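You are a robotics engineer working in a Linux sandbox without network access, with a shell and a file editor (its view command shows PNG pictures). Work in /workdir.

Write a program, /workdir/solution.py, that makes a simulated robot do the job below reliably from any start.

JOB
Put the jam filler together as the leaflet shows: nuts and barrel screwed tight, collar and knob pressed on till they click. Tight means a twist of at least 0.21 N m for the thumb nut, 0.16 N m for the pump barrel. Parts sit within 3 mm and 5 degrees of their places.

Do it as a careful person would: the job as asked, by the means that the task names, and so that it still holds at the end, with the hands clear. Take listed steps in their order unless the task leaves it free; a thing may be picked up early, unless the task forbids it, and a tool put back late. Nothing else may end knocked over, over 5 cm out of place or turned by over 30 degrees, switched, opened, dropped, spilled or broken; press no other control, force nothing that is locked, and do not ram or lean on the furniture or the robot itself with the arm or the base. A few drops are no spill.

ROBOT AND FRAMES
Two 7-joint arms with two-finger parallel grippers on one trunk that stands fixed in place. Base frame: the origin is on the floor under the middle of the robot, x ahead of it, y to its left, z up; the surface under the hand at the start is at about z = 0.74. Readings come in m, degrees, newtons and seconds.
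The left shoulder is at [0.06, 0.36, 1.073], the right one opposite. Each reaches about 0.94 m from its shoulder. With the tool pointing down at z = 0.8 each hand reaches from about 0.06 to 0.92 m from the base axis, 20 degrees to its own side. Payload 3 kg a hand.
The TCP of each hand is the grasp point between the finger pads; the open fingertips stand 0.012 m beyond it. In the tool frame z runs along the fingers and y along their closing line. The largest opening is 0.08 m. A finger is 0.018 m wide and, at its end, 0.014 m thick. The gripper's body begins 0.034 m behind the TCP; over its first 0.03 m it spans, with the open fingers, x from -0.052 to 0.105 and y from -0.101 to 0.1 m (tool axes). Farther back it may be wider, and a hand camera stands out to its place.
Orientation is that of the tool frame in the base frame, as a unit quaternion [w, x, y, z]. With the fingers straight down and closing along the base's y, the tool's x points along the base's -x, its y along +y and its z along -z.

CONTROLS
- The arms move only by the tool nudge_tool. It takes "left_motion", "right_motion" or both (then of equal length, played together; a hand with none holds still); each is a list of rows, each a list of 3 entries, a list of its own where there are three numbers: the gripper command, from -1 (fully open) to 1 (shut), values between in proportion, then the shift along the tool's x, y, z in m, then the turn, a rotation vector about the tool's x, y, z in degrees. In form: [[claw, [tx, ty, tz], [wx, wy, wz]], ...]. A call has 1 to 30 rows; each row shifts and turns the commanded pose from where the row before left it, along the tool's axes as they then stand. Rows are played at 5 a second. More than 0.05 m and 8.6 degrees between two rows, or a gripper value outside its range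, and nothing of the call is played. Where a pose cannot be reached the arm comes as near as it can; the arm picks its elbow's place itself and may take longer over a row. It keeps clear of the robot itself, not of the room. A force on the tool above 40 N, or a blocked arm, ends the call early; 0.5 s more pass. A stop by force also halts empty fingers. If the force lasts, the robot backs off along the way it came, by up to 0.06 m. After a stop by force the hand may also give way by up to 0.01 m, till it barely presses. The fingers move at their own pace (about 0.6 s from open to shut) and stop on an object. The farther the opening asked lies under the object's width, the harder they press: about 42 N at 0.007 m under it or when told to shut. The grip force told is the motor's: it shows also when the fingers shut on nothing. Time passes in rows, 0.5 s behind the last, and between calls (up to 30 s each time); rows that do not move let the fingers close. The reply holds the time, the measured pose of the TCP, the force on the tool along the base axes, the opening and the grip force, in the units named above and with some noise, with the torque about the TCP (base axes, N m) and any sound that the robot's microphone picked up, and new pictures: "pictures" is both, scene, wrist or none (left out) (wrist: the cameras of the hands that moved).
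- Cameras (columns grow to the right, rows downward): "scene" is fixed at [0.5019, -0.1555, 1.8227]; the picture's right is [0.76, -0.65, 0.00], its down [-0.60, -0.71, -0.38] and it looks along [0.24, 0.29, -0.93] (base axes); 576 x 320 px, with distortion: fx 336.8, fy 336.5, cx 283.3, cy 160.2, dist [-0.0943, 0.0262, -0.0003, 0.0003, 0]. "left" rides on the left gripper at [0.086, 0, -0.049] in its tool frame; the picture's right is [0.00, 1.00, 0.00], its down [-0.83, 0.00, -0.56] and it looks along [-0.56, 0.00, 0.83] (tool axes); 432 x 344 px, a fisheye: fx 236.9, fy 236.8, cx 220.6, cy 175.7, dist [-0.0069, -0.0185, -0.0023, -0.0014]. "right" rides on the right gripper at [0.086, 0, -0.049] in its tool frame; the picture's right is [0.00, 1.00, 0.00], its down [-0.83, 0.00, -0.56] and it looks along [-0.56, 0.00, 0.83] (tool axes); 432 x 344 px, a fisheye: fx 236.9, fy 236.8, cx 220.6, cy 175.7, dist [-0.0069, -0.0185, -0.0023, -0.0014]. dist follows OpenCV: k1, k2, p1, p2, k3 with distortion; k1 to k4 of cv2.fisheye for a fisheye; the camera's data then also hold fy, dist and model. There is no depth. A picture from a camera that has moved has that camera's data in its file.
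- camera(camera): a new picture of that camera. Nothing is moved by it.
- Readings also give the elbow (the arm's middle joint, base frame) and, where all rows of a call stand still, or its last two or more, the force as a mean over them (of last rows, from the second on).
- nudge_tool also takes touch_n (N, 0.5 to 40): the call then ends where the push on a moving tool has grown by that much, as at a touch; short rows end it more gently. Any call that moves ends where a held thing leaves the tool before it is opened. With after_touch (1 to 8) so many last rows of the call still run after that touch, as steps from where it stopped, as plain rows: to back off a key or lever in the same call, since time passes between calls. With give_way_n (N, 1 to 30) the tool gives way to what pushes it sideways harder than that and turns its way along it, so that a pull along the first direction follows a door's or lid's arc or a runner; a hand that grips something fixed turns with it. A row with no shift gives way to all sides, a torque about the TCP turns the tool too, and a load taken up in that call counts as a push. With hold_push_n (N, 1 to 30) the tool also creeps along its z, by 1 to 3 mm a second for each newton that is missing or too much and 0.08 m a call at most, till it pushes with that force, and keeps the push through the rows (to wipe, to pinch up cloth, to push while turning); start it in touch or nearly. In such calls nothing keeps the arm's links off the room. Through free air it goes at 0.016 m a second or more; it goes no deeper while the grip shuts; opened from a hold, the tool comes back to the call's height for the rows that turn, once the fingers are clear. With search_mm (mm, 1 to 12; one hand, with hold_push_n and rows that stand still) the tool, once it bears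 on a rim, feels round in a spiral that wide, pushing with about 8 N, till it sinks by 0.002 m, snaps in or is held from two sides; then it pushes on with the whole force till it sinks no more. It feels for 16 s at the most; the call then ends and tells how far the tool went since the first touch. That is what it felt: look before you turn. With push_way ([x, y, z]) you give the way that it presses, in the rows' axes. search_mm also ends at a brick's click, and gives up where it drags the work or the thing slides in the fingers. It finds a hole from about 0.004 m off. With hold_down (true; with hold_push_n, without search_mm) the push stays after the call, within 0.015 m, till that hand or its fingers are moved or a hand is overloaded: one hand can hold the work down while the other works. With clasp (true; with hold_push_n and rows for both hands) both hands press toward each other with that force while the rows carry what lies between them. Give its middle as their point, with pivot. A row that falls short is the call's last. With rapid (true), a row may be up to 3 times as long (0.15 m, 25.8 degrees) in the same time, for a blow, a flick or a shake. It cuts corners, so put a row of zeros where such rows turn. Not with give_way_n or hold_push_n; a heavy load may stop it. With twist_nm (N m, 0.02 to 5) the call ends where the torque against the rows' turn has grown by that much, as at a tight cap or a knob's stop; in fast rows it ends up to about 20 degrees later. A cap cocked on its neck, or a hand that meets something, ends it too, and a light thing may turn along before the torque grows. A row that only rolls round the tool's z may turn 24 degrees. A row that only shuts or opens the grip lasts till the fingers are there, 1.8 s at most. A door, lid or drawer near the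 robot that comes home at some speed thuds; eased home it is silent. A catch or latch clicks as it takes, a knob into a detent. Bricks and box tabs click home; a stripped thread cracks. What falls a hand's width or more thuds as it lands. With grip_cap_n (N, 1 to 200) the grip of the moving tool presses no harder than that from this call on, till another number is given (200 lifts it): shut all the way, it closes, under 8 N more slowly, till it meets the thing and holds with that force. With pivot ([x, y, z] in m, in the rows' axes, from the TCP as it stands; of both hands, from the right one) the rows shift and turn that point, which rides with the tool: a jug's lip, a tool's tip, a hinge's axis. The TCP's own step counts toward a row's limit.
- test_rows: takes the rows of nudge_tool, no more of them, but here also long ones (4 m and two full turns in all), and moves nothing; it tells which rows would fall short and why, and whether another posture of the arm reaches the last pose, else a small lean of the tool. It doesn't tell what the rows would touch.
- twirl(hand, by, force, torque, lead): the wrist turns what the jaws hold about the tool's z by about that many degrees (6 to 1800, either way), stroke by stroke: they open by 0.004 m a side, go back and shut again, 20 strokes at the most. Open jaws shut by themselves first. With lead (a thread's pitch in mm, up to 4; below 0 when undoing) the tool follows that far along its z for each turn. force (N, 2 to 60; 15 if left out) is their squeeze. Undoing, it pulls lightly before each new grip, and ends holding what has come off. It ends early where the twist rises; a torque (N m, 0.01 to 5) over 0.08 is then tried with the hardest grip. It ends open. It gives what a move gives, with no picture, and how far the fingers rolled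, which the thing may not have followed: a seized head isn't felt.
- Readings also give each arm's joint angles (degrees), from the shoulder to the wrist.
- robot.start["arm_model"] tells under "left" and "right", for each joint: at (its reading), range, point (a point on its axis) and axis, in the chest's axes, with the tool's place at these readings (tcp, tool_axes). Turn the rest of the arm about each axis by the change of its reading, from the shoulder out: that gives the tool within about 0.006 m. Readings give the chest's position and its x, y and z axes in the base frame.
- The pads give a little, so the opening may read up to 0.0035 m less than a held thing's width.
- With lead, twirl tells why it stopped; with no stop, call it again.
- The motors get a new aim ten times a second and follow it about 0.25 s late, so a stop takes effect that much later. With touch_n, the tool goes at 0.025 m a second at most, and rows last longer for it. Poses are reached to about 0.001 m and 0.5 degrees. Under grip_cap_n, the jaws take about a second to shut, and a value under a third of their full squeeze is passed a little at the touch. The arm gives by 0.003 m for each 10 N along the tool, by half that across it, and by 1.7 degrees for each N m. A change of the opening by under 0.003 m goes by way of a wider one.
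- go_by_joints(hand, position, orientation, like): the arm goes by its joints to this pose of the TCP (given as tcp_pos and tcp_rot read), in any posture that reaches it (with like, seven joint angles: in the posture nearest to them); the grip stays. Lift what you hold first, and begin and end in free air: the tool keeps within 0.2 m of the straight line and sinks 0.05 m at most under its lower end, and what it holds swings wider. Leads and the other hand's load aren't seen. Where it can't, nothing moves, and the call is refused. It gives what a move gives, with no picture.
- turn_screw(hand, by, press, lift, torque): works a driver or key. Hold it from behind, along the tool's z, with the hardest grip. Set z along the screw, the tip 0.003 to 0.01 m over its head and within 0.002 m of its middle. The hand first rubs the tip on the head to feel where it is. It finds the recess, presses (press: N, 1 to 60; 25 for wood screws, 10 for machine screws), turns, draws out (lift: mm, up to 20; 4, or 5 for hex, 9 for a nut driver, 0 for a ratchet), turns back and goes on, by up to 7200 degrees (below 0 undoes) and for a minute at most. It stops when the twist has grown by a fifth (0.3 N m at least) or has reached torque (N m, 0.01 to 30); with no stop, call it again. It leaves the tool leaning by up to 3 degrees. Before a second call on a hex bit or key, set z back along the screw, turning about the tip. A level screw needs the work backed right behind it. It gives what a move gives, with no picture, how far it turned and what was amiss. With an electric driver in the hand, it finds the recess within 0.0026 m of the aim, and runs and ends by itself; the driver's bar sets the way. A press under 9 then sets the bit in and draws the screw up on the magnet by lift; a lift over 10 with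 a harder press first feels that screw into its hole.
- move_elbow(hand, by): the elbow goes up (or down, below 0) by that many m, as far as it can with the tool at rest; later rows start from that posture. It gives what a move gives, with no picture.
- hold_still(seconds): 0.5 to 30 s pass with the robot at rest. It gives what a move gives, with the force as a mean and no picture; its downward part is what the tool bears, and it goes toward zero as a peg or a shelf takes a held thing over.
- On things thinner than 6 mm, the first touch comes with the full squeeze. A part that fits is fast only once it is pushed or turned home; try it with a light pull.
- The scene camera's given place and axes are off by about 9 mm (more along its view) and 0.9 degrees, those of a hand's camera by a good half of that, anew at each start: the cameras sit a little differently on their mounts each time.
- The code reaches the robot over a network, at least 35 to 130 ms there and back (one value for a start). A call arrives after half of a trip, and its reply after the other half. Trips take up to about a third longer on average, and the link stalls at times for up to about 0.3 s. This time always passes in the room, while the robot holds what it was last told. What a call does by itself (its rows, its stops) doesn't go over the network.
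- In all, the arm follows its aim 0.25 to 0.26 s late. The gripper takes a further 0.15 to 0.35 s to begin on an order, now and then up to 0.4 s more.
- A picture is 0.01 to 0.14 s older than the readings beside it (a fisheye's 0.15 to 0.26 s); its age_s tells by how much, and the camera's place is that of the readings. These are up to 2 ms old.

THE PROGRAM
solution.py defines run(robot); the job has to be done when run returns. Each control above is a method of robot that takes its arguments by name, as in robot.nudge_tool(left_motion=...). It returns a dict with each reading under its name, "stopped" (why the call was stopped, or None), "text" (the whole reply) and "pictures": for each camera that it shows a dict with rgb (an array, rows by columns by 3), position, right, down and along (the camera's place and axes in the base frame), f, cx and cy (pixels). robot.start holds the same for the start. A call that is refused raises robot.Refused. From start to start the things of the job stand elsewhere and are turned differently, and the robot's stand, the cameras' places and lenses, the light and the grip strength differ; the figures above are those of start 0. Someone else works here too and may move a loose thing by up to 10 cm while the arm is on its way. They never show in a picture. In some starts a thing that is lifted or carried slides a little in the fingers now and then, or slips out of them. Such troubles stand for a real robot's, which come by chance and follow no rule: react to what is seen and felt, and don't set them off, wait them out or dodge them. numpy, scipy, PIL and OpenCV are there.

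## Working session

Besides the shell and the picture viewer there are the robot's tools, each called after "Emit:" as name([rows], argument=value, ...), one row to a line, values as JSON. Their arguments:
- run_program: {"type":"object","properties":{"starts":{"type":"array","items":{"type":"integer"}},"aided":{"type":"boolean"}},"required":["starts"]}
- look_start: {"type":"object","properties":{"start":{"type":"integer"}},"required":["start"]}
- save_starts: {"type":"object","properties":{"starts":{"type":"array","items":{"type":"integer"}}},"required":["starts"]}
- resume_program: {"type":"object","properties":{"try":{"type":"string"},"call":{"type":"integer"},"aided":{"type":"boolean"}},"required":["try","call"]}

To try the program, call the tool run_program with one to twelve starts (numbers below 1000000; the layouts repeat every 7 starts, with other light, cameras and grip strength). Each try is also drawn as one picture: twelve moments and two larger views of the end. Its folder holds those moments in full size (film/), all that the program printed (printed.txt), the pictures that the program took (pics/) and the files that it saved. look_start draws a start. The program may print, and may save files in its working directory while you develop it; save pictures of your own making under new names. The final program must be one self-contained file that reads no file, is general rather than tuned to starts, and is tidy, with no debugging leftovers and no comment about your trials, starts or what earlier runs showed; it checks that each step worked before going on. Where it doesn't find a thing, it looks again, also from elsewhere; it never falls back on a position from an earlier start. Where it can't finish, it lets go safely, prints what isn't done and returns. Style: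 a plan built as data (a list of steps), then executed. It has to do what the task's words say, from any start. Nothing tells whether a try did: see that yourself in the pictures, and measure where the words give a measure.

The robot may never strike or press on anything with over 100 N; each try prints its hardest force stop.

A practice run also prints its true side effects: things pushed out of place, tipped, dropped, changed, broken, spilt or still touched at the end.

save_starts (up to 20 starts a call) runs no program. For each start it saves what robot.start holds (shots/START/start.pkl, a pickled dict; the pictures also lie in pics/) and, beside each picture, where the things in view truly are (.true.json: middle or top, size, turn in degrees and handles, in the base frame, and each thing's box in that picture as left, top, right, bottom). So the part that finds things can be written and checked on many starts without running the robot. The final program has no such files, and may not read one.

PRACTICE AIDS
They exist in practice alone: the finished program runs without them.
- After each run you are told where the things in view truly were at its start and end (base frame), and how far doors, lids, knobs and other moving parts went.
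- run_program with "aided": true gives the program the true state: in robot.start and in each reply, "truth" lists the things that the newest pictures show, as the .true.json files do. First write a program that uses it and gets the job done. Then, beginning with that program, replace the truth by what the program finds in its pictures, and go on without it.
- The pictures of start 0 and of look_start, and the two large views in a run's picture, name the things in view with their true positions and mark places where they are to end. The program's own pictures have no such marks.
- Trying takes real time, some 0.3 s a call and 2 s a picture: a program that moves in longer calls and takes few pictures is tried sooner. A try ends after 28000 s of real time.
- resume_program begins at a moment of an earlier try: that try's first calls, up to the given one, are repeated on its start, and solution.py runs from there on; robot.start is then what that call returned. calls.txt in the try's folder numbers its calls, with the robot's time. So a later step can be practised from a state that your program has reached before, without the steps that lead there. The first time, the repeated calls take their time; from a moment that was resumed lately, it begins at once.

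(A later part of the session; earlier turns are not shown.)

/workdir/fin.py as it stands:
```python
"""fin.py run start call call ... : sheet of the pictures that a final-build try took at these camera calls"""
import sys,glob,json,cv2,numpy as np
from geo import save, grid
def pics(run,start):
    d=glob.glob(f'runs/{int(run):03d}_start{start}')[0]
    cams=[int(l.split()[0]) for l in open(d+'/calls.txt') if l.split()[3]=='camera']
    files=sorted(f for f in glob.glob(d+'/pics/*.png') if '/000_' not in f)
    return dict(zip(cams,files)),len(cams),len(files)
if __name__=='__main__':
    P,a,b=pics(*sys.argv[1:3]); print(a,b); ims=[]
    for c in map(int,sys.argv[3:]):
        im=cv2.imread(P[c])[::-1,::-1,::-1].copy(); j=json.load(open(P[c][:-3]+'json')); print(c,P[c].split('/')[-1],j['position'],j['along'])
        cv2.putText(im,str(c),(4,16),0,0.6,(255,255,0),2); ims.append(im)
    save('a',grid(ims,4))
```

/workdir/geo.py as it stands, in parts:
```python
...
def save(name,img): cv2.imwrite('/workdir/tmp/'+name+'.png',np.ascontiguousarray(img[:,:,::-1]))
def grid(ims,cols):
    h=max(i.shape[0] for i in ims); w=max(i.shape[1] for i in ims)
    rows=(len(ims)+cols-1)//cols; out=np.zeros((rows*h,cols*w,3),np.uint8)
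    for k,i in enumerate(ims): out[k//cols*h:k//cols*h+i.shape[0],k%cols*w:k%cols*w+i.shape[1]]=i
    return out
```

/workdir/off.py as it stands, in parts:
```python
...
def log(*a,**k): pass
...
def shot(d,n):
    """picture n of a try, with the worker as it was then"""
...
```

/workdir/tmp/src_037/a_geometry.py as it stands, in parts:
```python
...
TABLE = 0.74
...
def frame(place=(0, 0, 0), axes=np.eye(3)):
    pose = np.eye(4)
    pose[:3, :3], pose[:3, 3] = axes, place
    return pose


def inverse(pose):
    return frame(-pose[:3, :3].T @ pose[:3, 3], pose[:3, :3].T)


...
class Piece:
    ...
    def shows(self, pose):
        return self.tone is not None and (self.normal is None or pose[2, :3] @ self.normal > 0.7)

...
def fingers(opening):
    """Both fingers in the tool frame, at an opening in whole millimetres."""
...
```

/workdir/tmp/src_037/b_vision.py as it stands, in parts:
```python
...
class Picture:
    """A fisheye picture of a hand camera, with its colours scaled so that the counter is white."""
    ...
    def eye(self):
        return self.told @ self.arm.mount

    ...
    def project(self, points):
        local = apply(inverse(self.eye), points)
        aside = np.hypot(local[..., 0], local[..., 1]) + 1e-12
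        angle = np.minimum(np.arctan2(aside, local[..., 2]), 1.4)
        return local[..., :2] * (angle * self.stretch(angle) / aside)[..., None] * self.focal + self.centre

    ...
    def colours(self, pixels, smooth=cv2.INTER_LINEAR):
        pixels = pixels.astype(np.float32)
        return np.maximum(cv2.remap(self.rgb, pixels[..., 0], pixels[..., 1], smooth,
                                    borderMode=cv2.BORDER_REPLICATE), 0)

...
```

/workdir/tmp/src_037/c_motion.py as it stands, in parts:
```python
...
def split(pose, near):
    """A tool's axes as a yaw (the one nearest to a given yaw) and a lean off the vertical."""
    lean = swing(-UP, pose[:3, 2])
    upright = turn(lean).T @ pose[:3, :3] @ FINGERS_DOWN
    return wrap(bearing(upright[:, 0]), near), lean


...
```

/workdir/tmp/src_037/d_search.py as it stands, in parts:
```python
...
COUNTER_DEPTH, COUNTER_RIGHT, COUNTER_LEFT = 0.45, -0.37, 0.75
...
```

```bash
cd /workdir && sed -n 1,140p src/b_vision.py; cat runs/037_start121/pics/005_left.json; cat off.py; grep -h ' front ' runs/*/log.txt | awk '{print $3}' | sort | cut -c1-5 | uniq -c
```

```text
# ---------------------------------------------------------------- pictures

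def balance(more, less):
    return (more - less) / (more + less + 0.15)


def brightness(rgb):
    return np.log(rgb.mean(-1) + 0.05)


TONES = {
    "red": lambda rgb: balance(rgb[..., 0], rgb[..., 1]) / 0.35,
    "green": lambda rgb: balance(rgb[..., 1], rgb[..., 0]) / 0.2,
    "blue": lambda rgb: balance(rgb[..., 2], rgb[..., 0]) / 0.25,
    "unblue": lambda rgb: balance(rgb[..., 0], rgb[..., 2]) / 0.25,
    "yellow": lambda rgb: balance(rgb[..., 1], rgb[..., 2]) / 0.3,
    "dark": lambda rgb: -brightness(rgb) / 0.45,
    "dim": lambda rgb: -brightness(rgb) / 0.25,
}
PLAIN = {"steel": 0.35, "faint": 0.2}


def contrast(tone, inside, outside):
    """How well two colours fit the inside and the outside of an outline, from -1 to 1."""
    if tone in PLAIN:
        change = np.linalg.norm(np.log(inside + 0.05) - np.log(outside + 0.05), axis=-1) / PLAIN[tone]
    else:
        change = TONES[tone](inside) - TONES[tone](outside)
    return np.clip(change, -1, 1)


class Picture:
    """A fisheye picture of a hand camera, with its colours scaled so that the counter is white."""

    def __init__(self, data, arm):
        self.arm, self.tool, self.fingers, self.load = arm, arm.pose, arm.fingers, arm.load
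        self.told = frame(data["position"], Rotation.from_matrix(
            np.array([data["right"], data["down"], data["along"]], float).T).as_matrix())
        self.focal = np.array([data["f"], data["fy"]], float)
        self.centre = np.array([data["cx"], data["cy"]], float)
        self.dist = np.asarray(data["dist"], float)
        rgb = np.asarray(data["rgb"], np.float32)
        self.size = np.array(rgb.shape[1::-1])
        sample = rgb[::4, ::4].reshape(-1, 3) + 1
        sample = sample[sample.min(1) > 0.62 * sample.max(1)]
        white = np.median(sample[sample.sum(1) >= np.median(sample.sum(1))], axis=0)
        self.rgb = cv2.GaussianBlur(rgb / white.astype(np.float32), (0, 0), 0.6)

    @property
    def eye(self):
        return self.told @ self.arm.mount

    def carried(self, move):
        """The picture as if the hand, with all that it holds, had been moved."""
        other = copy.copy(self)
        other.told, other.tool = move @ self.told, move @ self.tool
        return other

    def screens(self, shape):
        """What the hand and its load put before the lens when this shape is looked for."""
        screens = [(self.fingers, self.tool), (PALM, self.tool)]
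        if self.load is not None and self.load is self.arm.load and self.load.shape is not shape:
            screens.append((self.load.shape, self.tool @ self.load.offset))
        return screens

    def stretch(self, angle):
        square = angle * angle
        k = self.dist
        return 1 + square * (k[0] + square * (k[1] + square * (k[2] + square * k[3])))

    def project(self, points):
        local = apply(inverse(self.eye), points)
        aside = np.hypot(local[..., 0], local[..., 1]) + 1e-12
        angle = np.minimum(np.arctan2(aside, local[..., 2]), 1.4)
        return local[..., :2] * (angle * self.stretch(angle) / aside)[..., None] * self.focal + self.centre

    def rays(self, pixels):
        flat = (np.asarray(pixels, float) - self.centre) / self.focal
        bent = np.linalg.norm(flat, axis=-1, keepdims=True) + 1e-12
        angle = bent
        for _ in range(6):
            angle = np.minimum(bent / self.stretch(angle), 1.4)
        return np.concatenate([flat / bent * np.sin(angle), np.cos(angle)], -1) @ self.eye[:3, :3].T

    def on_level(self, pixels, height):
        """Where the pixels' rays meet a level plane."""
        rays, origin = self.rays(pixels), self.eye[:3, 3]
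        return origin + rays * ((height - origin[2]) / np.minimum(rays[..., 2:], -1e-3))

    def shows(self, pixels, margin=5):
        inside = np.all((pixels > margin) & (pixels < self.size - 1 - margin), axis=-1)
        return inside & (np.linalg.norm((pixels - self.centre) / self.focal, axis=-1) < 0.98)

    def colours(self, pixels, smooth=cv2.INTER_LINEAR):
        pixels = pixels.astype(np.float32)
        return np.maximum(cv2.remap(self.rgb, pixels[..., 0], pixels[..., 1], smooth,
                                    borderMode=cv2.BORDER_REPLICATE), 0)

    def pixel_size(self, point):
        return length(point - self.eye[:3, 3]) / self.focal[0]

    def glitter(self, centres, radius):
        """How well the mottled grey cap of a polished ball, on plain ground, shows at each of these centres."""
        mottle = np.sqrt(np.maximum(cv2.cornerMinEigenVal(brightness(self.rgb), 3), 0))
        grey = (self.rgb.min(-1) > 0.7 * self.rgb.max(-1)) & (self.rgb.mean(-1) > 0.25)
        busy, size = np.minimum(mottle / 0.03, 1) * grey, radius / self.pixel_size(centres.mean(0))
        cap, around = (cv2.GaussianBlur(busy, (0, 0), share * size) for share in (0.4, 1.3))
        pixels = self.project(centres + 0.8 * radius * unit(unit(self.eye[:3, 3] - centres) + UP))
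        columns, rows = np.clip(pixels.round().astype(int), 0, self.size - 1).T
        return (cap - around)[rows, columns] * self.shows(pixels)

    def blobs(self, tone):
        """The pixels of each patch of this tone."""
        if tone == "dark":
            level = brightness(self.rgb)
            around = cv2.morphologyEx(level, cv2.MORPH_CLOSE, np.ones((71, 71), np.uint8))
            mask = (level < around - 0.65) & (self.rgb.min(-1) > 0.5 * self.rgb.max(-1) - 0.03)
        else:
            mask = TONES[tone](self.rgb) > 0.7
            if tone in ("green", "blue"):
                mask &= self.rgb.argmax(-1) == (1 if tone == "green" else 2)
            if tone == "yellow":
                mask &= self.rgb[..., 0] > 0.9 * self.rgb[..., 1]
        count, labels, stats, _ = cv2.connectedComponentsWithStats(mask.astype(np.uint8))
        return [np.argwhere(labels == k)[:, ::-1] for k in range(1, count) if stats[k, cv2.CC_STAT_AREA] >= 25]


# ---------------------------------------------------------------- outlines

def rim_of(piece, pose, picture, spacing):
    """Points along a piece's outline as the picture sees it, and the way along it at each."""
    points = apply(pose, piece.points)
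    eye = picture.eye
    sight = points - eye[:3, 3]
    ahead = unit(sight.mean(0))
    depth = sight @ ahead
    if depth.min() < 0.005:
        return np.zeros((0, 3)), np.zeros((0, 3))
{"position": [0.5981, 0.4265, 1.0402], "right": [-0.1158, 0.9933, -0.001], "down": [0.822, 0.0964, 0.5613], "along": [0.5576, 0.0642, -0.8277], "f": 236.9, "cx": 220.6, "cy": 175.7, "fy": 236.8, "dist": [-0.0069, -0.0185, -0.0023, -0.0014], "model": "fisheye", "age_s": 0.211}"""offline helpers: load program parts and old pictures"""
import glob, pickle, json, sys, time
import numpy as np, cv2
np.set_printoptions(suppress=True,precision=4,linewidth=200)
def log(*a,**k): pass
def trace(*a,**k): pass
def tell(*a,**k): pass
DEV={'truth':[]}
for f in ['a_geometry','b_vision','c_motion','d_search','e_handling','f_job']:
    try: src=open(f'/workdir/src/{f}.py').read()
    except FileNotFoundError: continue
    exec(compile(src,f'/workdir/src/{f}.py','exec'))
from geo import save, grid, pk
class FakeArm:
    def __init__(s,mount=None): s.mount=np.eye(4) if mount is None else mount
def qpose(r,h):
    q=r[h+'_tcp_rot']; return frame(r[h+'_tcp_pos'],Rotation.from_quat([q[1],q[2],q[3],q[0]]).as_matrix())
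def oldpic(run,n,arm,h='left'):
    d=pk(glob.glob(f'/workdir/runs/{run}_*/{n}.pkl')[0]); r=d['last']
    p=Picture(d['pic'],arm,[(hand_shapes(r[h+'_grip_width'])[0],qpose(r,h))]); p.raw=d['pic']['rgb']; return p
def overlay(pic,items,size=480,pad=15,others=(),whole=False):
    U=[]
    for shape,pose in items:
        for t,X,px,n in outline(shape,pose,pic,others,2): U.append(px)
    U=np.vstack(U) if U else np.array([[0,0],[432,344.]]); lo,hi=U.min(0),U.max(0)
    if whole: lo,hi=np.array([15,0]),np.array([417,344])
    m=(lo+hi)/2; half=(hi-lo).max()/2+pad; k=size/2/half
    M=np.array([[-k,0,size/2+k*m[0]],[0,-k,size/2+k*m[1]]]); im=cv2.warpAffine(pic.raw,M,(size,size),flags=cv2.INTER_CUBIC)
    for q in U@M[:,:2].T+M[:,2]: cv2.circle(im,tuple((q*16).astype(int)),10,(0,255,255),-1,cv2.LINE_AA,4)
    return im
def flat(x,y,yaw,z=0.74): return frame([x,y,z],turn(UP*yaw))
def show(p): return f"{(p[:3,3]*1e3).round(2)} yaw {bearing(p[:3,0]):.2f} lean {swing(UP,p[:3,2])[:2].round(2)}"
def truths(s):
    T={}
    for f in sorted(glob.glob(f'/workdir/shots/{s%7}/pics/*.true.json')+glob.glob(f'/workdir/shots/{s%7+7}/pics/*.true.json')):
        for t in json.load(open(f))['things']: T[(t['name'],tuple(t['centre']))]=t
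    return list(T.values())
KIND={'filler base':'base','pump block':'block','jam nozzle':'nozzle','valve cage':'cage','valve ball':'ball','jam hopper':'hopper','hopper lid':'lid','piston':'piston','thumb nut':'nut','pump barrel':'barrel','barrel collar':'collar','pump knob':'knob','draining board':'board'}
def terr(thing,T):
    c=[t for t in T if KIND.get(t['name'])==thing.kind]
    if not c or not thing.known: return None
    t=min(c,key=lambda t:length(t['centre']-thing.middle)); return (thing.middle-t['centre'])*1e3,t
class FakeRobot:
    def __init__(s,i): s.start=pk(f'/workdir/shots/{i}/start.pkl')
def rundir(run,start=None): return sorted(glob.glob(f"/workdir/runs/{int(run):03d}_start{'*' if start is None else start}"))[0]
def shot(d,n):
    """picture n of a try, with the worker as it was then"""
    s=pk(f'{d}/p{n}.pkl'); W=Worker(FakeRobot(0)); st=s['state']
    by={**W.scene.things,'left':W.left,'right':W.right,None:None}
    for k,(c,o,f) in st['things'].items():
        t=W.scene[k]; t.carrier,t.offset,t.fitted=by[c],None if o is None else np.array(o),f
    for a in W.arms:
        m,a.claw,l=st['arms'][a.side]; a.mount,a.load=np.array(m),by[l]
    W.scene.front=st['front']
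    arm=by[s['side']]; arm.pose,arm.opening=s['pose'],s['opening']
    data={**s['data'],'rgb':cv2.imdecode(s['data']['rgb'],1)}
    p=Picture(data,arm); p.raw=data['rgb']; p.truth=s['truth']; p.W=W; p.number=n
    return p
def sheet(d,ns,name='a',cols=4,lines=True,k=1.0):
    ims=[]
    for n in ns:
        p=shot(d,n); sc=p.W.scene; im=cv2.resize(np.ascontiguousarray(p.raw[::-1,::-1]),None,fx=k,fy=k,interpolation=cv2.INTER_CUBIC)
        if lines:
            for t in sc.known():
                for _,X,px,_n in outline(t.shape,t.pose,p,sc.screens(t),4):
                    for q in (np.array([431,343])-px+.5)*k-.5: cv2.circle(im,tuple((q*16).astype(int)),8,(0,255,255),-1,cv2.LINE_AA,4)
        cv2.putText(im,str(n),(4,16),0,0.6,(255,255,0),2); ims.append(im)
    save(name,grid(ims,cols))
      2 0.542
      4 0.544
     13 0.546
     39 0.548
     32 0.55
     27 0.552
      4 0.554
```

```bash
cd /workdir && python3 fin.py 37 121 4 7 10 13 16 19 22 25 108 111 114 123
```

```text
261 261
4 005_left.png [0.5981, 0.4265, 1.0402] [0.5576, 0.0642, -0.8277]
7 009_left.png [0.6297, 0.0041, 1.036] [0.4794, -0.2912, -0.8278]
10 012_left.png [0.6078, 0.2232, 1.0389] [0.5474, -0.1449, -0.8243]
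13 016_left.png [0.6852, 0.1874, 0.9728] [0.5449, -0.1432, -0.8262]
16 020_left.png [0.7242, 0.0652, 0.9453] [0.4186, 0.4439, -0.7924]
19 024_left.png [0.725, 0.2364, 0.8957] [0.5156, -0.5151, -0.6846]
22 027_left.png [0.8191, 0.2676, 0.9505] [-0.055, -0.5609, -0.8261]
25 031_left.png [0.8421, 0.1654, 0.9836] [-0.1749, -0.0598, -0.9828]
108 132_left.png [0.4373, 0.2457, 0.9841] [0.535, -0.1685, -0.8279]
111 136_left.png [0.5859, 0.2539, 0.9029] [0.3865, -0.4067, -0.8278]
114 139_left.png [0.5845, 0.2485, 0.8573] [0.384, -0.4165, -0.8241]
123 149_left.png [0.364, 0.2148, 0.9797] [0.5107, -0.2445, -0.8242]
```

View /workdir/tmp/a.png

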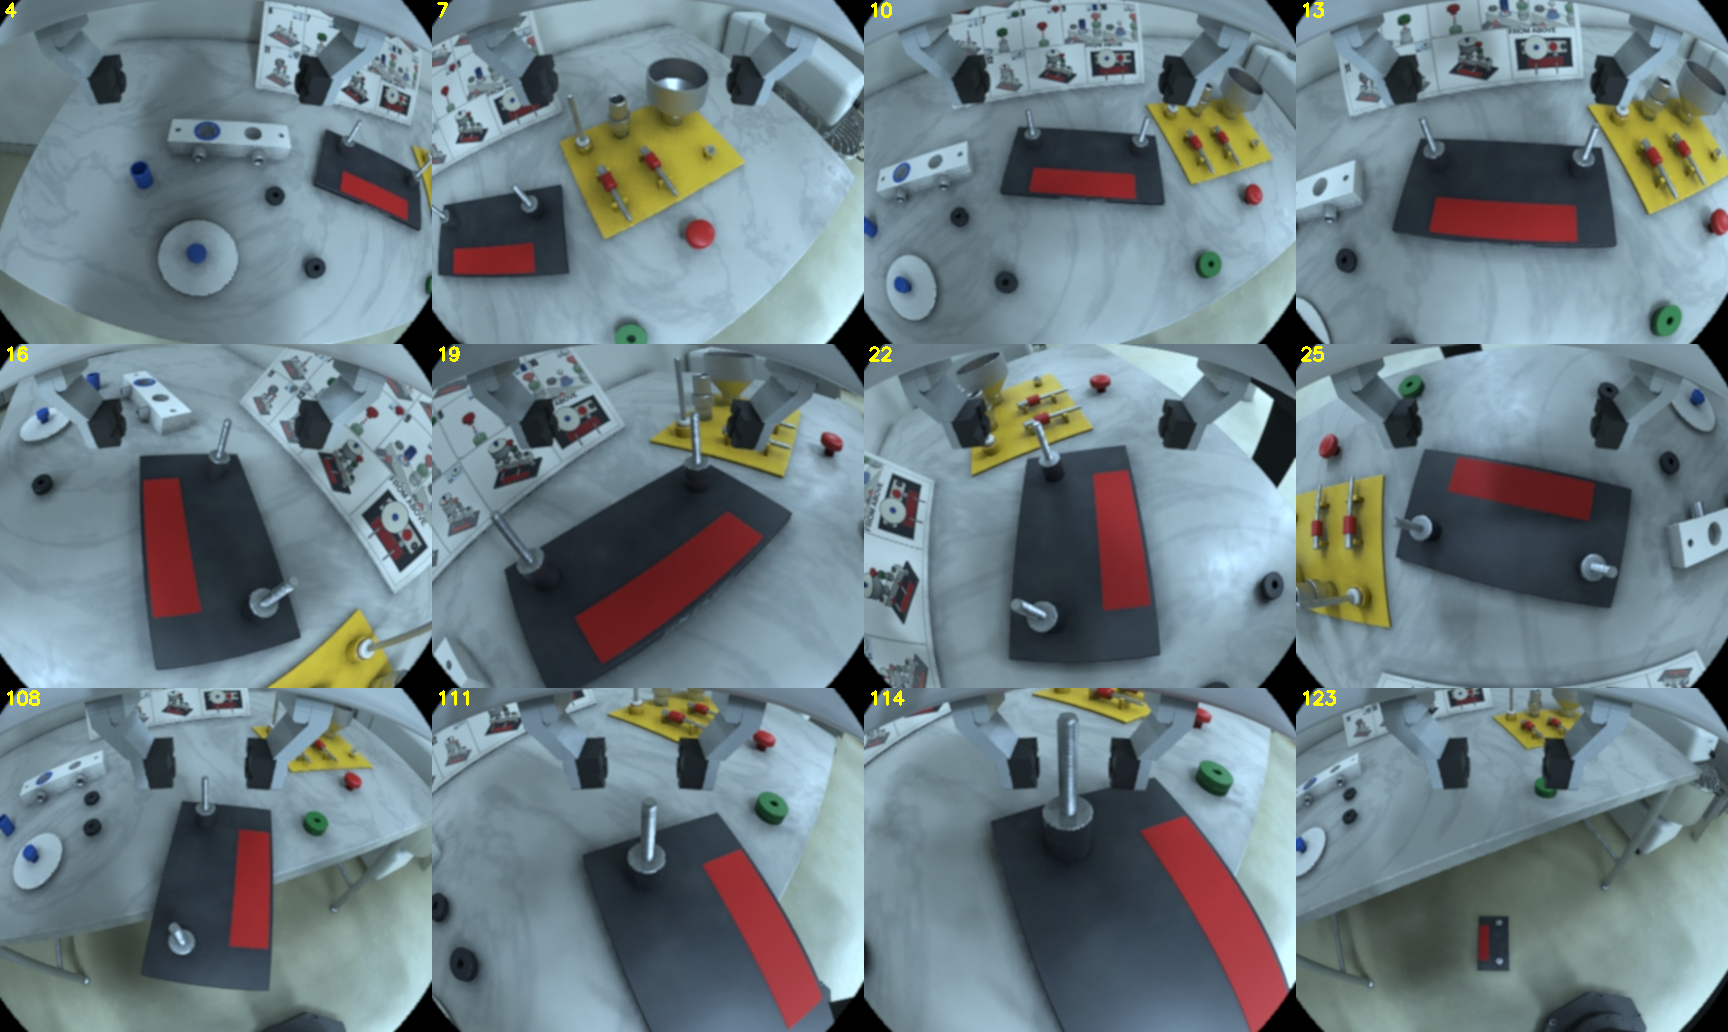

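```bash
cd /workdir && cat src/c_motion.py; sed -n 140,200p src/b_vision.py
```

```text
# ---------------------------------------------------------------- arms

def split(pose, near):
    """A tool's axes as a yaw (the one nearest to a given yaw) and a lean off the vertical."""
    lean = swing(-UP, pose[:3, 2])
    upright = turn(lean).T @ pose[:3, :3] @ FINGERS_DOWN
    return wrap(bearing(upright[:, 0]), near), lean


def apart(pose, other):
    return length(pose[:3, 3] - other[:3, 3])


class Arm:
    """One arm: its latest readings, its reach and the ways to move it."""

    LONGEST, WRIST_BEHIND, WRIST_ASIDE, FOREARM_RADIUS = 0.719, 0.207, 0.088, 0.048
    CAMERA_PLACE, CAMERA_SIGHT = np.array([0.086, 0, -0.049]), unit(np.array([-0.56, 0, 0.83]))

    def __init__(self, robot, side):
        self.robot, self.side = robot, side
        self.outward = 1 if side == "left" else -1
        self.shoulder = np.add(robot.start["chest position"], robot.start["arm_model"][side]["point"][0])
        self.rest = frame(self.shoulder + (0.33, 0.1 * self.outward, -0.03), FINGERS_DOWN)
        self.posture = list(robot.start[f"{side}_joint angles"])
        self.mount = np.eye(4)
        self.load = None
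        self.claw = -1.0
        self.heard = Counter()
        self.read(robot.start)

    def read(self, reply):
        w, x, y, z = reply[f"{self.side}_tcp_rot"]
        self.pose = frame(reply[f"{self.side}_tcp_pos"], Rotation.from_quat([x, y, z, w]).as_matrix())
        self.joints = reply[f"{self.side}_joint angles"]
        self.yaw = split(self.pose, self.facing(self.pose[:3, 3]) + self.outward * self.joints[-1])[0]
        self.opening = reply[f"{self.side}_grip_width"]
        self.stopped = reply["stopped"]
        self.heard.update(re.findall(r"\w+", " ".join(re.findall(r"heard: (.*)", reply["text"]))))

    @property
    def fingers(self):
        return fingers(round(max(self.opening, 0) / MM))

    @property
    def holding(self):
        return self.load is not None and self.opening > MM

    @property
    def contorted(self):
        """Whether the upper arm has swung far back or round, into a posture that leaves the shoulder little travel."""
        return self.joints[1] < -65 or abs(self.joints[0]) > 110

    def facing(self, point):
        return bearing(point - self.shoulder)

    def yaw_for(self, pose):
        """A pose's yaw as the wrist would have to wind to it."""
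        return split(pose, self.facing(pose[:3, 3]) - 45 * self.outward)[0]

    def winding(self, pose):
        return self.outward * (self.yaw_for(pose) - self.facing(pose[:3, 3]))

    def wrist(self, pose):
        """Where the forearm ends when the tool is at a pose."""
        along = pose[:3, 2]
        behind = pose[:3, 3] - self.WRIST_BEHIND * along
        aside = self.shoulder - behind - ((self.shoulder - behind) @ along) * along
        return behind + self.WRIST_ASIDE / length(aside) * aside

    def slack(self, pose):
        """How much of the arm's length is to spare at a pose."""
        return self.LONGEST - length(self.wrist(pose) - self.shoulder)

    def forearm_room(self, pose, cloud):
        """How near the forearm would come to a cloud if the arm were stretched."""
        wrist = self.wrist(pose)
        back, near = unit(self.shoulder - wrist), cloud[cloud[:, 2] > wrist[2] - 0.08] - wrist
        off = near - np.outer(np.maximum(near @ back, 0), back)
        return float(np.linalg.norm(off, axis=1).min(initial=0.1)) - self.FOREARM_RADIUS

    def within_reach(self, pose, spare=2 * MM):
        """The pose, drawn towards the shoulder if it is too far out."""
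        for _ in range(4):
            pose = shifted(pose, heading(self.facing(pose[:3, 3])) * min(0.0, self.slack(pose) - spare))
        return pose

    def vantage(self, target, distance, winding=0.0, lean=0.0):
        """A pose whose camera looks at a point, with the fingers raised outwards by lean."""
        facing = self.facing(target)
        axes = turn(-lean * heading(facing + 90)) @ tool_axes(facing + self.outward * winding)
        place = target - axes @ (distance * self.CAMERA_SIGHT + self.CAMERA_PLACE)
        return self.within_reach(frame(place, axes), 0.01)

    def line(self, start, end, step=0.04):
        """Poses from start to end that are at most one row apart."""
        yaw, lean = split(start, self.yaw)
        to_yaw, to_lean = split(end, yaw)
        if abs(to_yaw - yaw) > 15:
            to_yaw = self.yaw_for(end)
        count = int(max(apart(start, end) / step, (abs(to_yaw - yaw) + length(to_lean - lean)) / 8)) + 1
        return [frame(start[:3, 3] + share * (end - start)[:3, 3],
                      turn(lean + share * (to_lean - lean)) @ tool_axes(yaw + share * (to_yaw - yaw)))
                for share in np.arange(1, count + 1) / count]

    def call(self, control, **arguments):
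        self.read(getattr(self.robot, control)(**arguments))

    def play(self, poses, **options):
        """Takes the tool through these poses; it ends early where a call is stopped."""
        steps = [inverse(before) @ after for before, after in zip([self.pose] + poses, poses)]
        rows = [[self.claw, step[:3, 3].tolist(), turn_of(step).tolist()] for step in steps]
        for played in range(0, len(rows), 30):
            self.call("nudge_tool", **{f"{self.side}_motion": rows[played:played + 30]}, **options)
            if self.stopped:
                break

    def follow(self, poses, **options):
        """Plays poses through free air and checks that the tool arrived."""
        self.play(poses, **options)
        if not self.stopped and apart(self.pose, poses[-1]) > 0.005:
            nearest = int(np.argmin([apart(self.pose, pose) for pose in poses]))
            self.play(self.line(self.pose, poses[nearest], 0.01) + poses[nearest + 1:], **options)
        if self.stopped or apart(self.pose, poses[-1]) > 0.012:
            raise Setback(f"the {self.side} hand did not arrive ({self.stopped or 'out of reach'})")

    def move(self, pose, step=0.04, **options):
        self.follow(self.line(self.pose, pose, step), **options)

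    def straighten(self):
        """Takes up the first posture again, if it can be reached, with the tool ending where it is."""
        x, y, z, w = Rotation.from_matrix(self.pose[:3, :3]).as_quat().tolist()
        with suppress(self.robot.Refused):
            self.call("go_by_joints", hand=self.side, position=self.pose[:3, 3].tolist(),
                      orientation=[w, x, y, z], like=self.posture)

    def settle(self, pose, tolerance=0.5 * MM, tries=5):
        """Corrects what the joints' friction leaves of a move."""
        for attempt in range(tries):
            error = inverse(self.pose) @ pose
            shift, lean = error[:3, 3], turn_of(error)
            if length(shift) < tolerance and length(lean) < 0.7:
                break
            share = 0.7 if attempt else 1.0
            self.move(self.pose @ frame(share * shift, turn(share * lean * min(1, length(lean)))), 0.01)

    def feel(self, pose, force, step=1.5 * MM):
        """Moves slowly towards a pose and tells whether a touch ended the move."""
        self.play(self.line(self.pose, pose, step), touch_n=force)
        return bool(self.stopped)

    def roll(self, angle, rows, **options):
        """Turns the tool about its own axis, clockwise as seen from the wrist."""
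        motion = [[self.claw, [0, 0, 0], [0, 0, angle / rows]]] * rows
        self.call("nudge_tool", **{f"{self.side}_motion": motion}, **options)

    def push(self, way, force, rows=5, **options):
        """Presses along a direction with a steady force."""
        self.roll(0, rows, hold_push_n=force, push_way=(way @ self.pose[:3, :3]).tolist(), **options)

    def grip(self, opening):
        """Sets the fingers; at 0 they shut with all their force."""
        self.claw = float(np.clip(1 - opening / 0.04, -1, 1))
        self.play([self.pose])

    def pause(self, seconds=0.5):
        self.call("hold_still", seconds=seconds)

    def look(self):
        self.pause()
        return Picture(self.robot.camera(camera=self.side)["pictures"][self.side], self)
        return np.zeros((0, 3)), np.zeros((0, 3))
    right = unit(cross(eye[:3, 1], ahead))
    flat = np.c_[sight @ right, sight @ cross(ahead, right)] / depth[:, None] * picture.focal
    loop = cv2.convexHull(flat.astype(np.float32), returnPoints=False).ravel()
    loop = np.append(loop, loop[0])
    run = np.r_[0, np.cumsum(np.linalg.norm(np.diff(flat[loop], axis=0), axis=1))]
    marks = np.linspace(0, run[-1], int(np.clip(run[-1] / spacing, 8, 500 / spacing)), endpoint=False)
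    marks += marks[1] / 2
    leg = np.clip(np.searchsorted(run, marks) - 1, 0, len(loop) - 2)
    start, way = points[loop[leg]], points[loop[leg + 1]] - points[loop[leg]]
    share = (marks - run[leg]) / np.maximum(run[leg + 1] - run[leg], 1e-9)
    return start + way * share[:, None], unit(way)


def outline(shape, pose, picture, others=(), spacing=2.5):
    """The visible outline of a shape: for each piece its tone, points, pixels and outward normals."""
    origin = picture.eye[:3, 3]
    centre = apply(pose, shape.middle) - origin
    screens = [(piece, pose, True) for piece in shape.solids]
    for other, where in list(others) + picture.screens(shape):
        for piece in other.solids:
            to_piece = apply(where, piece.middle) - origin
            along = np.clip(to_piece @ unit(centre), 0, length(centre))
            if length(to_piece - along * unit(centre)) < piece.radius + shape.radius:
                screens.append((piece, where, False))
    pieces = [piece for piece in shape.pieces if piece.shows(pose)]
    rims = [rim_of(piece, pose, picture, spacing) for piece in pieces]
    owner = np.repeat(np.arange(len(pieces)), [len(points) for points, _ in rims])
    points, ways = (np.vstack(column) for column in zip(*rims))
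    pixels = picture.project(points)
    along = unit(picture.project(points + ways * 1e-4) - pixels)
    normals = np.c_[along[:, 1], -along[:, 0]]
    seen, distance = picture.shows(pixels), np.linalg.norm(points - origin, axis=1)
    probes = origin + picture.rays([pixels + normals * out for out in (-1, 2.5)]) * distance[:, None]
    for screen, where, own in screens if seen.any() else ():
        itself = np.array([own and piece is screen for piece in pieces])[owner]
        merges = np.array([own and piece.hull is not None and piece.tone == screen.tone for piece in pieces])[owner]
        back = inverse(where)
        enter, leave = screen.crossing(apply(back, origin), apply(back, probes))
        seen &= itself | ~((enter < leave) & (merges | (enter < 1 - (4 if own else 2) * MM / distance))).any(0)
    masks = [(piece.tone, seen & (owner == index)) for index, piece in enumerate(pieces)]
    return [(tone, points[mask], pixels[mask], normals[mask]) for tone, mask in masks if mask.any()]


def extent(shape, pose, picture, others=()):
    """About how many pixels of a shape's outline are in sight."""
    return 6 * sum(len(points) for _, points, _, _ in outline(shape, pose, picture, others, 6))


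def match_edges(parts, picture, reach):
    """Looks across an outline for the picture's edges: points, normals, misfit in pixels, trust."""
    steps = np.arange(-reach - 2, reach + 2.01, 0.5)
    found = []
    for tone, points, pixels, normals in parts:
        profile = picture.colours(pixels[:, None] + steps[None, :, None] * normals[:, None], cv2.INTER_CUBIC)
        slope = np.linalg.norm(profile[:, 2:] - profile[:, :-2], axis=-1)
        before, here, after = slope[:, 2:-4], slope[:, 3:-3], slope[:, 4:-2]
        trust = contrast(tone, profile[:, :-8], profile[:, 8:]) * ((here >= before) & (here >= after))
        trust *= np.minimum(1, here / (0.4 * here.max(1, keepdims=True) + 1e-6))
        best = (trust * (1 - 0.35 * np.abs(steps[4:-4]) / reach)).argmax(1)
        pick = np.arange(len(best)), best
```

```bash
cd /workdir && cat > fr.py <<'E'
from off import *
import os
class A:
    def __init__(s): s.mount=np.eye(4); s.load=None; s.fingers=fingers(80)
def load(d,n=8,side='left'):
    out=[]
    for f in sorted(f for f in glob.glob(d+'/pics/*.png') if '/000_' not in f)[:n]:
        j=json.load(open(f[:-3]+'json'))
        if 'fisheye' not in j.get('model',''): return []
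        j['rgb']=cv2.imread(f)[...,::-1]; a=A()
        told=frame(j['position'],Rotation.from_matrix(np.array([j['right'],j['down'],j['along']],float).T).as_matrix())
        cam=frame([0.086,0,-0.049],Rotation.from_matrix(np.array([[0,1,0],[-.828,0,-.561],[-.561,0,.828]]).T).as_matrix())
        a.pose=told@inverse(cam); p=Picture(j,a); p.raw=j['rgb']; out.append(p)
    return out
def tries():
    seen={}
    for d in sorted(glob.glob('runs/0*_start*')):
        if int(d[5:8])>=12 and len(glob.glob(d+'/pics/*.png'))>16: seen[int(d.split('start')[1])]=d
    return seen
def old(pictures):
    xs, ys = np.arange(0.35, 0.8, 0.002), np.arange(-0.3, 0.6, 0.01)
    points = np.stack(np.broadcast_arrays(xs[:, None], ys[None], TABLE), -1)
    steps = []
    for picture in pictures:
        pixels = picture.project(points)
        level, shown = np.log(picture.colours(pixels)[..., 2] + 0.05), picture.shows(pixels)
        steps.append(np.where(shown[6:] & shown[:-6], level[6:] - level[:-6], np.nan))
    steps = np.hstack(steps)
    counted = np.isfinite(steps).sum(1) >= 20
    return xs[3:-3][counted],np.nanmedian(steps[counted], axis=1)
if __name__=='__main__':
    R=[]
    for s,d in sorted(tries().items()):
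        P=load(d)
        if len(P)<8 or abs(P[0].eye[1,3]-0.4265)>0.03: continue
        x,v=old(P); near=abs(x-0.55)<0.014
        R.append((v[near].max()/v[~near].max(),s,x[v.argmax()],v[near].max(),v[~near].max(),x[~near][v[~near].argmax()]))
    print(len(R))
    for r in sorted(R)[:14]: print(np.round(r,3))
E
python3 fr.py
```

```text
31
[  0.066 119.      0.364   0.002   0.026   0.364]
[  0.299 101.      0.36    0.007   0.025   0.36 ]
[  0.533 121.      0.372   0.017   0.032   0.372]
[  1.424 108.      0.552   0.032   0.022   0.392]
[  2.183 111.      0.55    0.051   0.023   0.398]
[  2.362 105.      0.548   0.034   0.014   0.41 ]
[  2.757 113.      0.546   0.057   0.021   0.402]
[ 3.079 96.     0.554  0.039  0.013  0.364]
[ 3.24  98.     0.55   0.048  0.015  0.79 ]
[  3.448 112.      0.556   0.039   0.011   0.79 ]
[  4.154 115.      0.544   0.087   0.021   0.534]
[ 4.55  99.     0.544  0.102  0.022  0.398]
[  4.589 117.      0.544   0.072   0.016   0.534]
[  4.631 100.      0.552   0.067   0.014   0.356]
```

```bash
cd /workdir && cat > fr2.py <<'E'
from fr import *
import pickle
D={}
for s,d in sorted(tries().items()):
    P=load(d)
    if len(P)<8: print('few',d); continue
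    if P[0].eye[2,3]<1.0: print('other',d,P[0].eye[:3,3]); continue
    D[s]=P
print(len(D))
pickle.dump({s:[{k:v for k,v in p.__dict__.items() if k not in('arm','fingers','rgb')}|{'rgb':p.rgb.astype(np.float16)} for p in P] for s,P in D.items()},open('tmp/front.pkl','wb'))
ims=[]
for s in (119,101,121,108):
  for k in (0,1,2,6,7):
    p=D[s][k]
    xs, ys = np.arange(0.85, 0.3, -0.003), np.arange(0.75,-0.4, -0.003)
    pts = np.stack(np.broadcast_arrays(xs[:, None], ys[None], TABLE), -1)
    px=p.project(pts); ims.append((np.clip(p.colours(px)*170,0,255)*p.shows(px)[...,None]).astype(np.uint8))
save('a',grid(ims,5))
E
python3 fr2.py
```

```text
31
```

View /workdir/tmp/a.png

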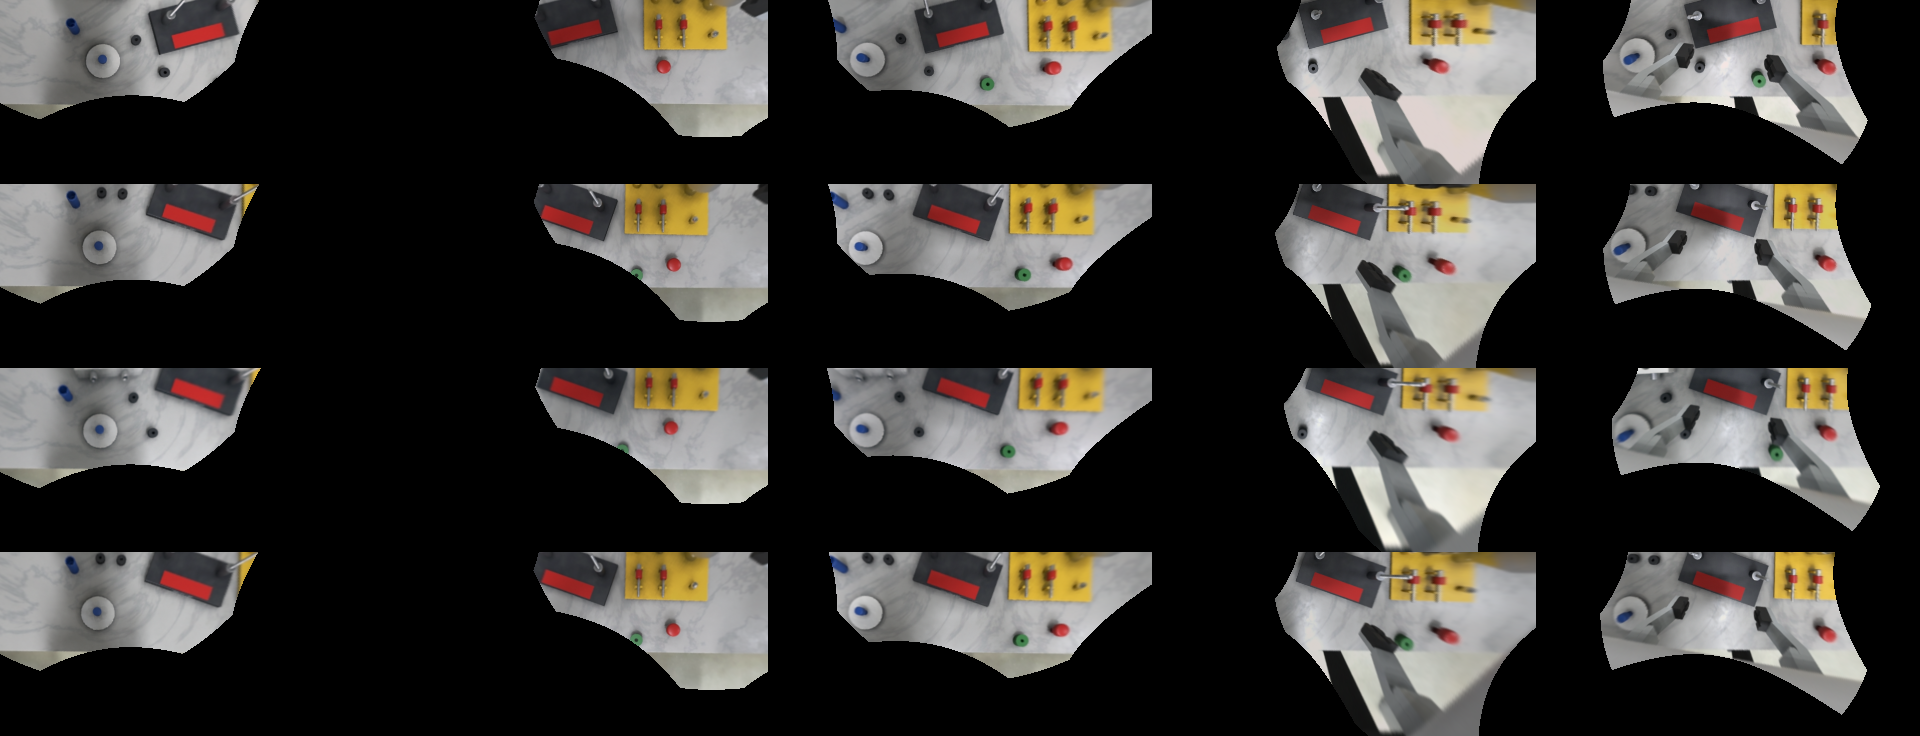

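```bash
cd /workdir && cat > fr3.py <<'E'
from fr import *
import pickle
D={s:load(d) for s,d in tries().items()}
for d in sorted(glob.glob('runs/0*_start*'),reverse=True):
    s=int(d.split('start')[1])
    if s in D or not os.path.exists(d+'/p9.pkl'): continue
    try:
        P=[shot(d,n) for n in range(8)]; m=shot(d,9).W.left.mount
    except Exception as e: continue
    if P[0].eye[2,3]<1.0 or abs(P[0].eye[1,3]-0.4265)>0.03: continue
    for p in P: p.arm.mount=m
    D[s]=P
print(len(D))
xs, ys = np.arange(0.35, 0.8, 0.002), np.arange(COUNTER_RIGHT, COUNTER_LEFT, 0.01)
points = np.stack(np.broadcast_arrays(xs[:, None], ys[None], TABLE), -1)
out={}
for s,P in D.items():
    out[s]=[(np.log(p.colours(p.project(points))+0.05).astype(np.float32),p.shows(p.project(points)),p.project(points).astype(np.float32)) for p in P]
pickle.dump(out,open('tmp/front.pkl','wb'))
E
python3 fr3.py
cat > fr4.py <<'E'
import pickle,numpy as np,warnings
warnings.simplefilter('ignore'); np.set_printoptions(suppress=True,precision=3,linewidth=200)
D=pickle.load(open('tmp/front.pkl','rb')); xs=np.arange(0.35, 0.8, 0.002)[3:-3]
V=[];S=[];O=[]
for s,P in sorted(D.items()):
    v=[];st=[];o=[]
    for level,shown,px in P:
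        steps=np.ma.array(np.linalg.norm(level[6:]-level[:-6],axis=-1),mask=~(shown[6:]&shown[:-6]))
        prof=np.ma.median(steps,axis=1).filled(0)*(steps.count(1)>=20)
        v.append(xs[prof.argmax()]); near=abs(xs-0.55)<0.024; st.append(prof[near].max()); o.append(prof[~near].max())
    V.append(v);S.append(st);O.append(o)
V,S,O=map(np.array,(V,S,O))
print('right votes per picture',(abs(V-0.55)<0.012).mean(0)); print('min strength',S.min(0)); print('max other',O.max(0)); print('min ratio',(S/O).min(0))
print('agree count',np.bincount((abs(V-0.55)<0.012).sum(1)))
print(V[:6]); print(V[:,:3].min(0),V[:,:3].max(0),np.ptp(V[:,:3],axis=1).max())
E
python3 fr4.py
```

```text
bash:  6081 Killed                     python3 fr3.py
Traceback (most recent call last):
  File "/workdir/fr4.py", line 3, in <module>
    D=pickle.load(open('tmp/front.pkl','rb')); xs=np.arange(0.35, 0.8, 0.002)[3:-3]
EOFError: Ran out of input
```

```bash
cd /workdir && cat > fr3.py <<'E'
from fr import *
import pickle
xs, ys = np.arange(0.35, 0.8, 0.002), np.arange(COUNTER_RIGHT, COUNTER_LEFT, 0.01)
points = np.stack(np.broadcast_arrays(xs[:, None], ys[None], TABLE), -1)
def red(P): return [(np.log(p.colours(p.project(points))+0.05).astype(np.float16),p.shows(p.project(points)),None) for p in P]
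D={s:red(load(d)) for s,d in tries().items()}
for d in sorted(glob.glob('runs/0*_start*'),reverse=True):
    s=int(d.split('start')[1])
    if s in D or not os.path.exists(d+'/p9.pkl'): continue
    try:
        P=[shot(d,n) for n in range(8)]; m=shot(d,9).W.left.mount
    except Exception as e: continue
    if P[0].eye[2,3]<1.0 or abs(P[0].eye[1,3]-0.4265)>0.03: continue
    for p in P: p.arm.mount=m
    D[s]=red(P)
print(len(D))
pickle.dump(D,open('tmp/front.pkl','wb'))
E
python3 fr3.py; python3 fr4.py; free -m; df -h /workdir | tail -1
```

```text
116
right votes per picture [0.974 0.759 0.948 0.    0.69  0.009 0.259 0.052]
min strength [0.036 0.193 0.156 0.    0.    0.    0.074 0.043]
max other [0.13  0.634 0.301 0.435 0.899 1.015 0.391 0.712]
min ratio [0.344 0.435 0.517 0.    0.    0.    0.288 0.135]
agree count [ 0  1  7 42 47 15  4]
[[0.546 0.548 0.548 0.7   0.548 0.75  0.7   0.698]
 [0.546 0.546 0.55  0.736 0.784 0.726 0.772 0.722]
 [0.546 0.546 0.55  0.71  0.548 0.704 0.78  0.708]
 [0.548 0.738 0.546 0.732 0.55  0.728 0.736 0.732]
 [0.548 0.77  0.546 0.768 0.766 0.774 0.758 0.764]
 [0.55  0.552 0.552 0.78  0.546 0.732 0.548 0.762]]
[0.54  0.536 0.532] [0.78  0.77  0.714] 0.2300000000000002
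               total        used        free      shared  buff/cache   available
Mem:            3984         428        3128          13         650        3556
Swap:              0           0           0
/dev/vda        252G  5.0G   77G   7% /
```

```bash
cd /workdir && cat > fr4.py <<'E'
import pickle,numpy as np,warnings
warnings.simplefilter('ignore'); np.set_printoptions(suppress=True,precision=3,linewidth=200)
D=pickle.load(open('tmp/front.pkl','rb')); xs=np.arange(0.35, 0.8, 0.002)[3:-3]
for use in ((0,1,2),range(8)):
 for cap in (0.06,0.1,0.15):
  for kind in ('full','chroma','mix'):
    R=[]
    for s,P in sorted(D.items()):
        tot=cnt=0
        for k in use:
            level,shown,_=P[k]; level=level.astype(np.float32); d=level[6:]-level[:-6]; ok=shown[6:]&shown[:-6]
            m=d.mean(-1,keepdims=True)
            if kind=='chroma': d=3*(d-m)
            if kind=='mix': d=2*(d-0.8*m)
            tot=tot+(np.minimum(np.linalg.norm(d,axis=-1)/cap,1)**2*ok).sum(1); cnt=cnt+ok.sum(1)
        v=tot/(cnt+20); near=abs(xs-0.55)<0.03
        R.append((v[near].max()/v[~near].max(),s,xs[v.argmax()],v[near].max(),v[~near].max(),xs[~near][v[~near].argmax()]))
    R=np.array(sorted(R)); print(len(use),cap,kind,'worst',R[0],'edge min',R[:,3].min().round(2),'other max',R[:,4].max().round(2),'x',R[:,2].min().round(3),R[:,2].max().round(3))
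E
python3 fr4.py
```

```text
3 0.06 full worst [  1.065 117.      0.542   0.804   0.755   0.768] edge min 0.79 other max 0.75 x 0.54 0.56
3 0.06 chroma worst [ 1.486 32.     0.554  0.833  0.561  0.738] edge min 0.8 other max 0.56 x 0.542 0.56
3 0.06 mix worst [ 1.323 57.     0.554  0.8    0.605  0.7  ] edge min 0.8 other max 0.63 x 0.542 0.56
3 0.1 full worst [ 1.201 19.     0.55   0.754  0.628  0.772] edge min 0.75 other max 0.66 x 0.54 0.558
3 0.1 chroma worst [ 1.79  32.     0.552  0.828  0.462  0.738] edge min 0.8 other max 0.46 x 0.54 0.56
3 0.1 mix worst [ 1.552 57.     0.552  0.796  0.513  0.7  ] edge min 0.79 other max 0.51 x 0.54 0.56
3 0.15 full worst [ 1.202 57.     0.55   0.671  0.558  0.7  ] edge min 0.66 other max 0.56 x 0.54 0.558
3 0.15 chroma worst [ 2.025 32.     0.55   0.823  0.407  0.74 ] edge min 0.79 other max 0.41 x 0.54 0.558
3 0.15 mix worst [ 1.777 18.     0.55   0.793  0.446  0.742] edge min 0.77 other max 0.45 x 0.54 0.558
8 0.06 full worst [  0.809 101.      0.794   0.624   0.771   0.794] edge min 0.59 other max 0.81 x 0.54 0.794
8 0.06 chroma worst [  1.065 119.      0.542   0.526   0.494   0.76 ] edge min 0.53 other max 0.61 x 0.54 0.56
8 0.06 mix worst [  0.87  119.      0.726   0.539   0.619   0.726] edge min 0.54 other max 0.69 x 0.54 0.794
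8 0.1 full worst [  0.808 119.      0.726   0.508   0.628   0.726] edge min 0.51 other max 0.72 x 0.54 0.794
8 0.1 chroma worst [  1.176 107.      0.552   0.519   0.441   0.78 ] edge min 0.45 other max 0.5 x 0.54 0.56
8 0.1 mix worst [  0.905 119.      0.726   0.45    0.497   0.726] edge min 0.45 other max 0.6 x 0.54 0.726
8 0.15 full worst [  0.825 119.      0.726   0.448   0.543   0.726] edge min 0.45 other max 0.64 x 0.54 0.732
8 0.15 chroma worst [ 1.122 68.     0.548  0.498  0.444  0.772] edge min 0.39 other max 0.46 x 0.54 0.558
8 0.15 mix worst [  0.939 101.      0.71    0.435   0.463   0.71 ] edge min 0.42 other max 0.55 x 0.54 0.71
```

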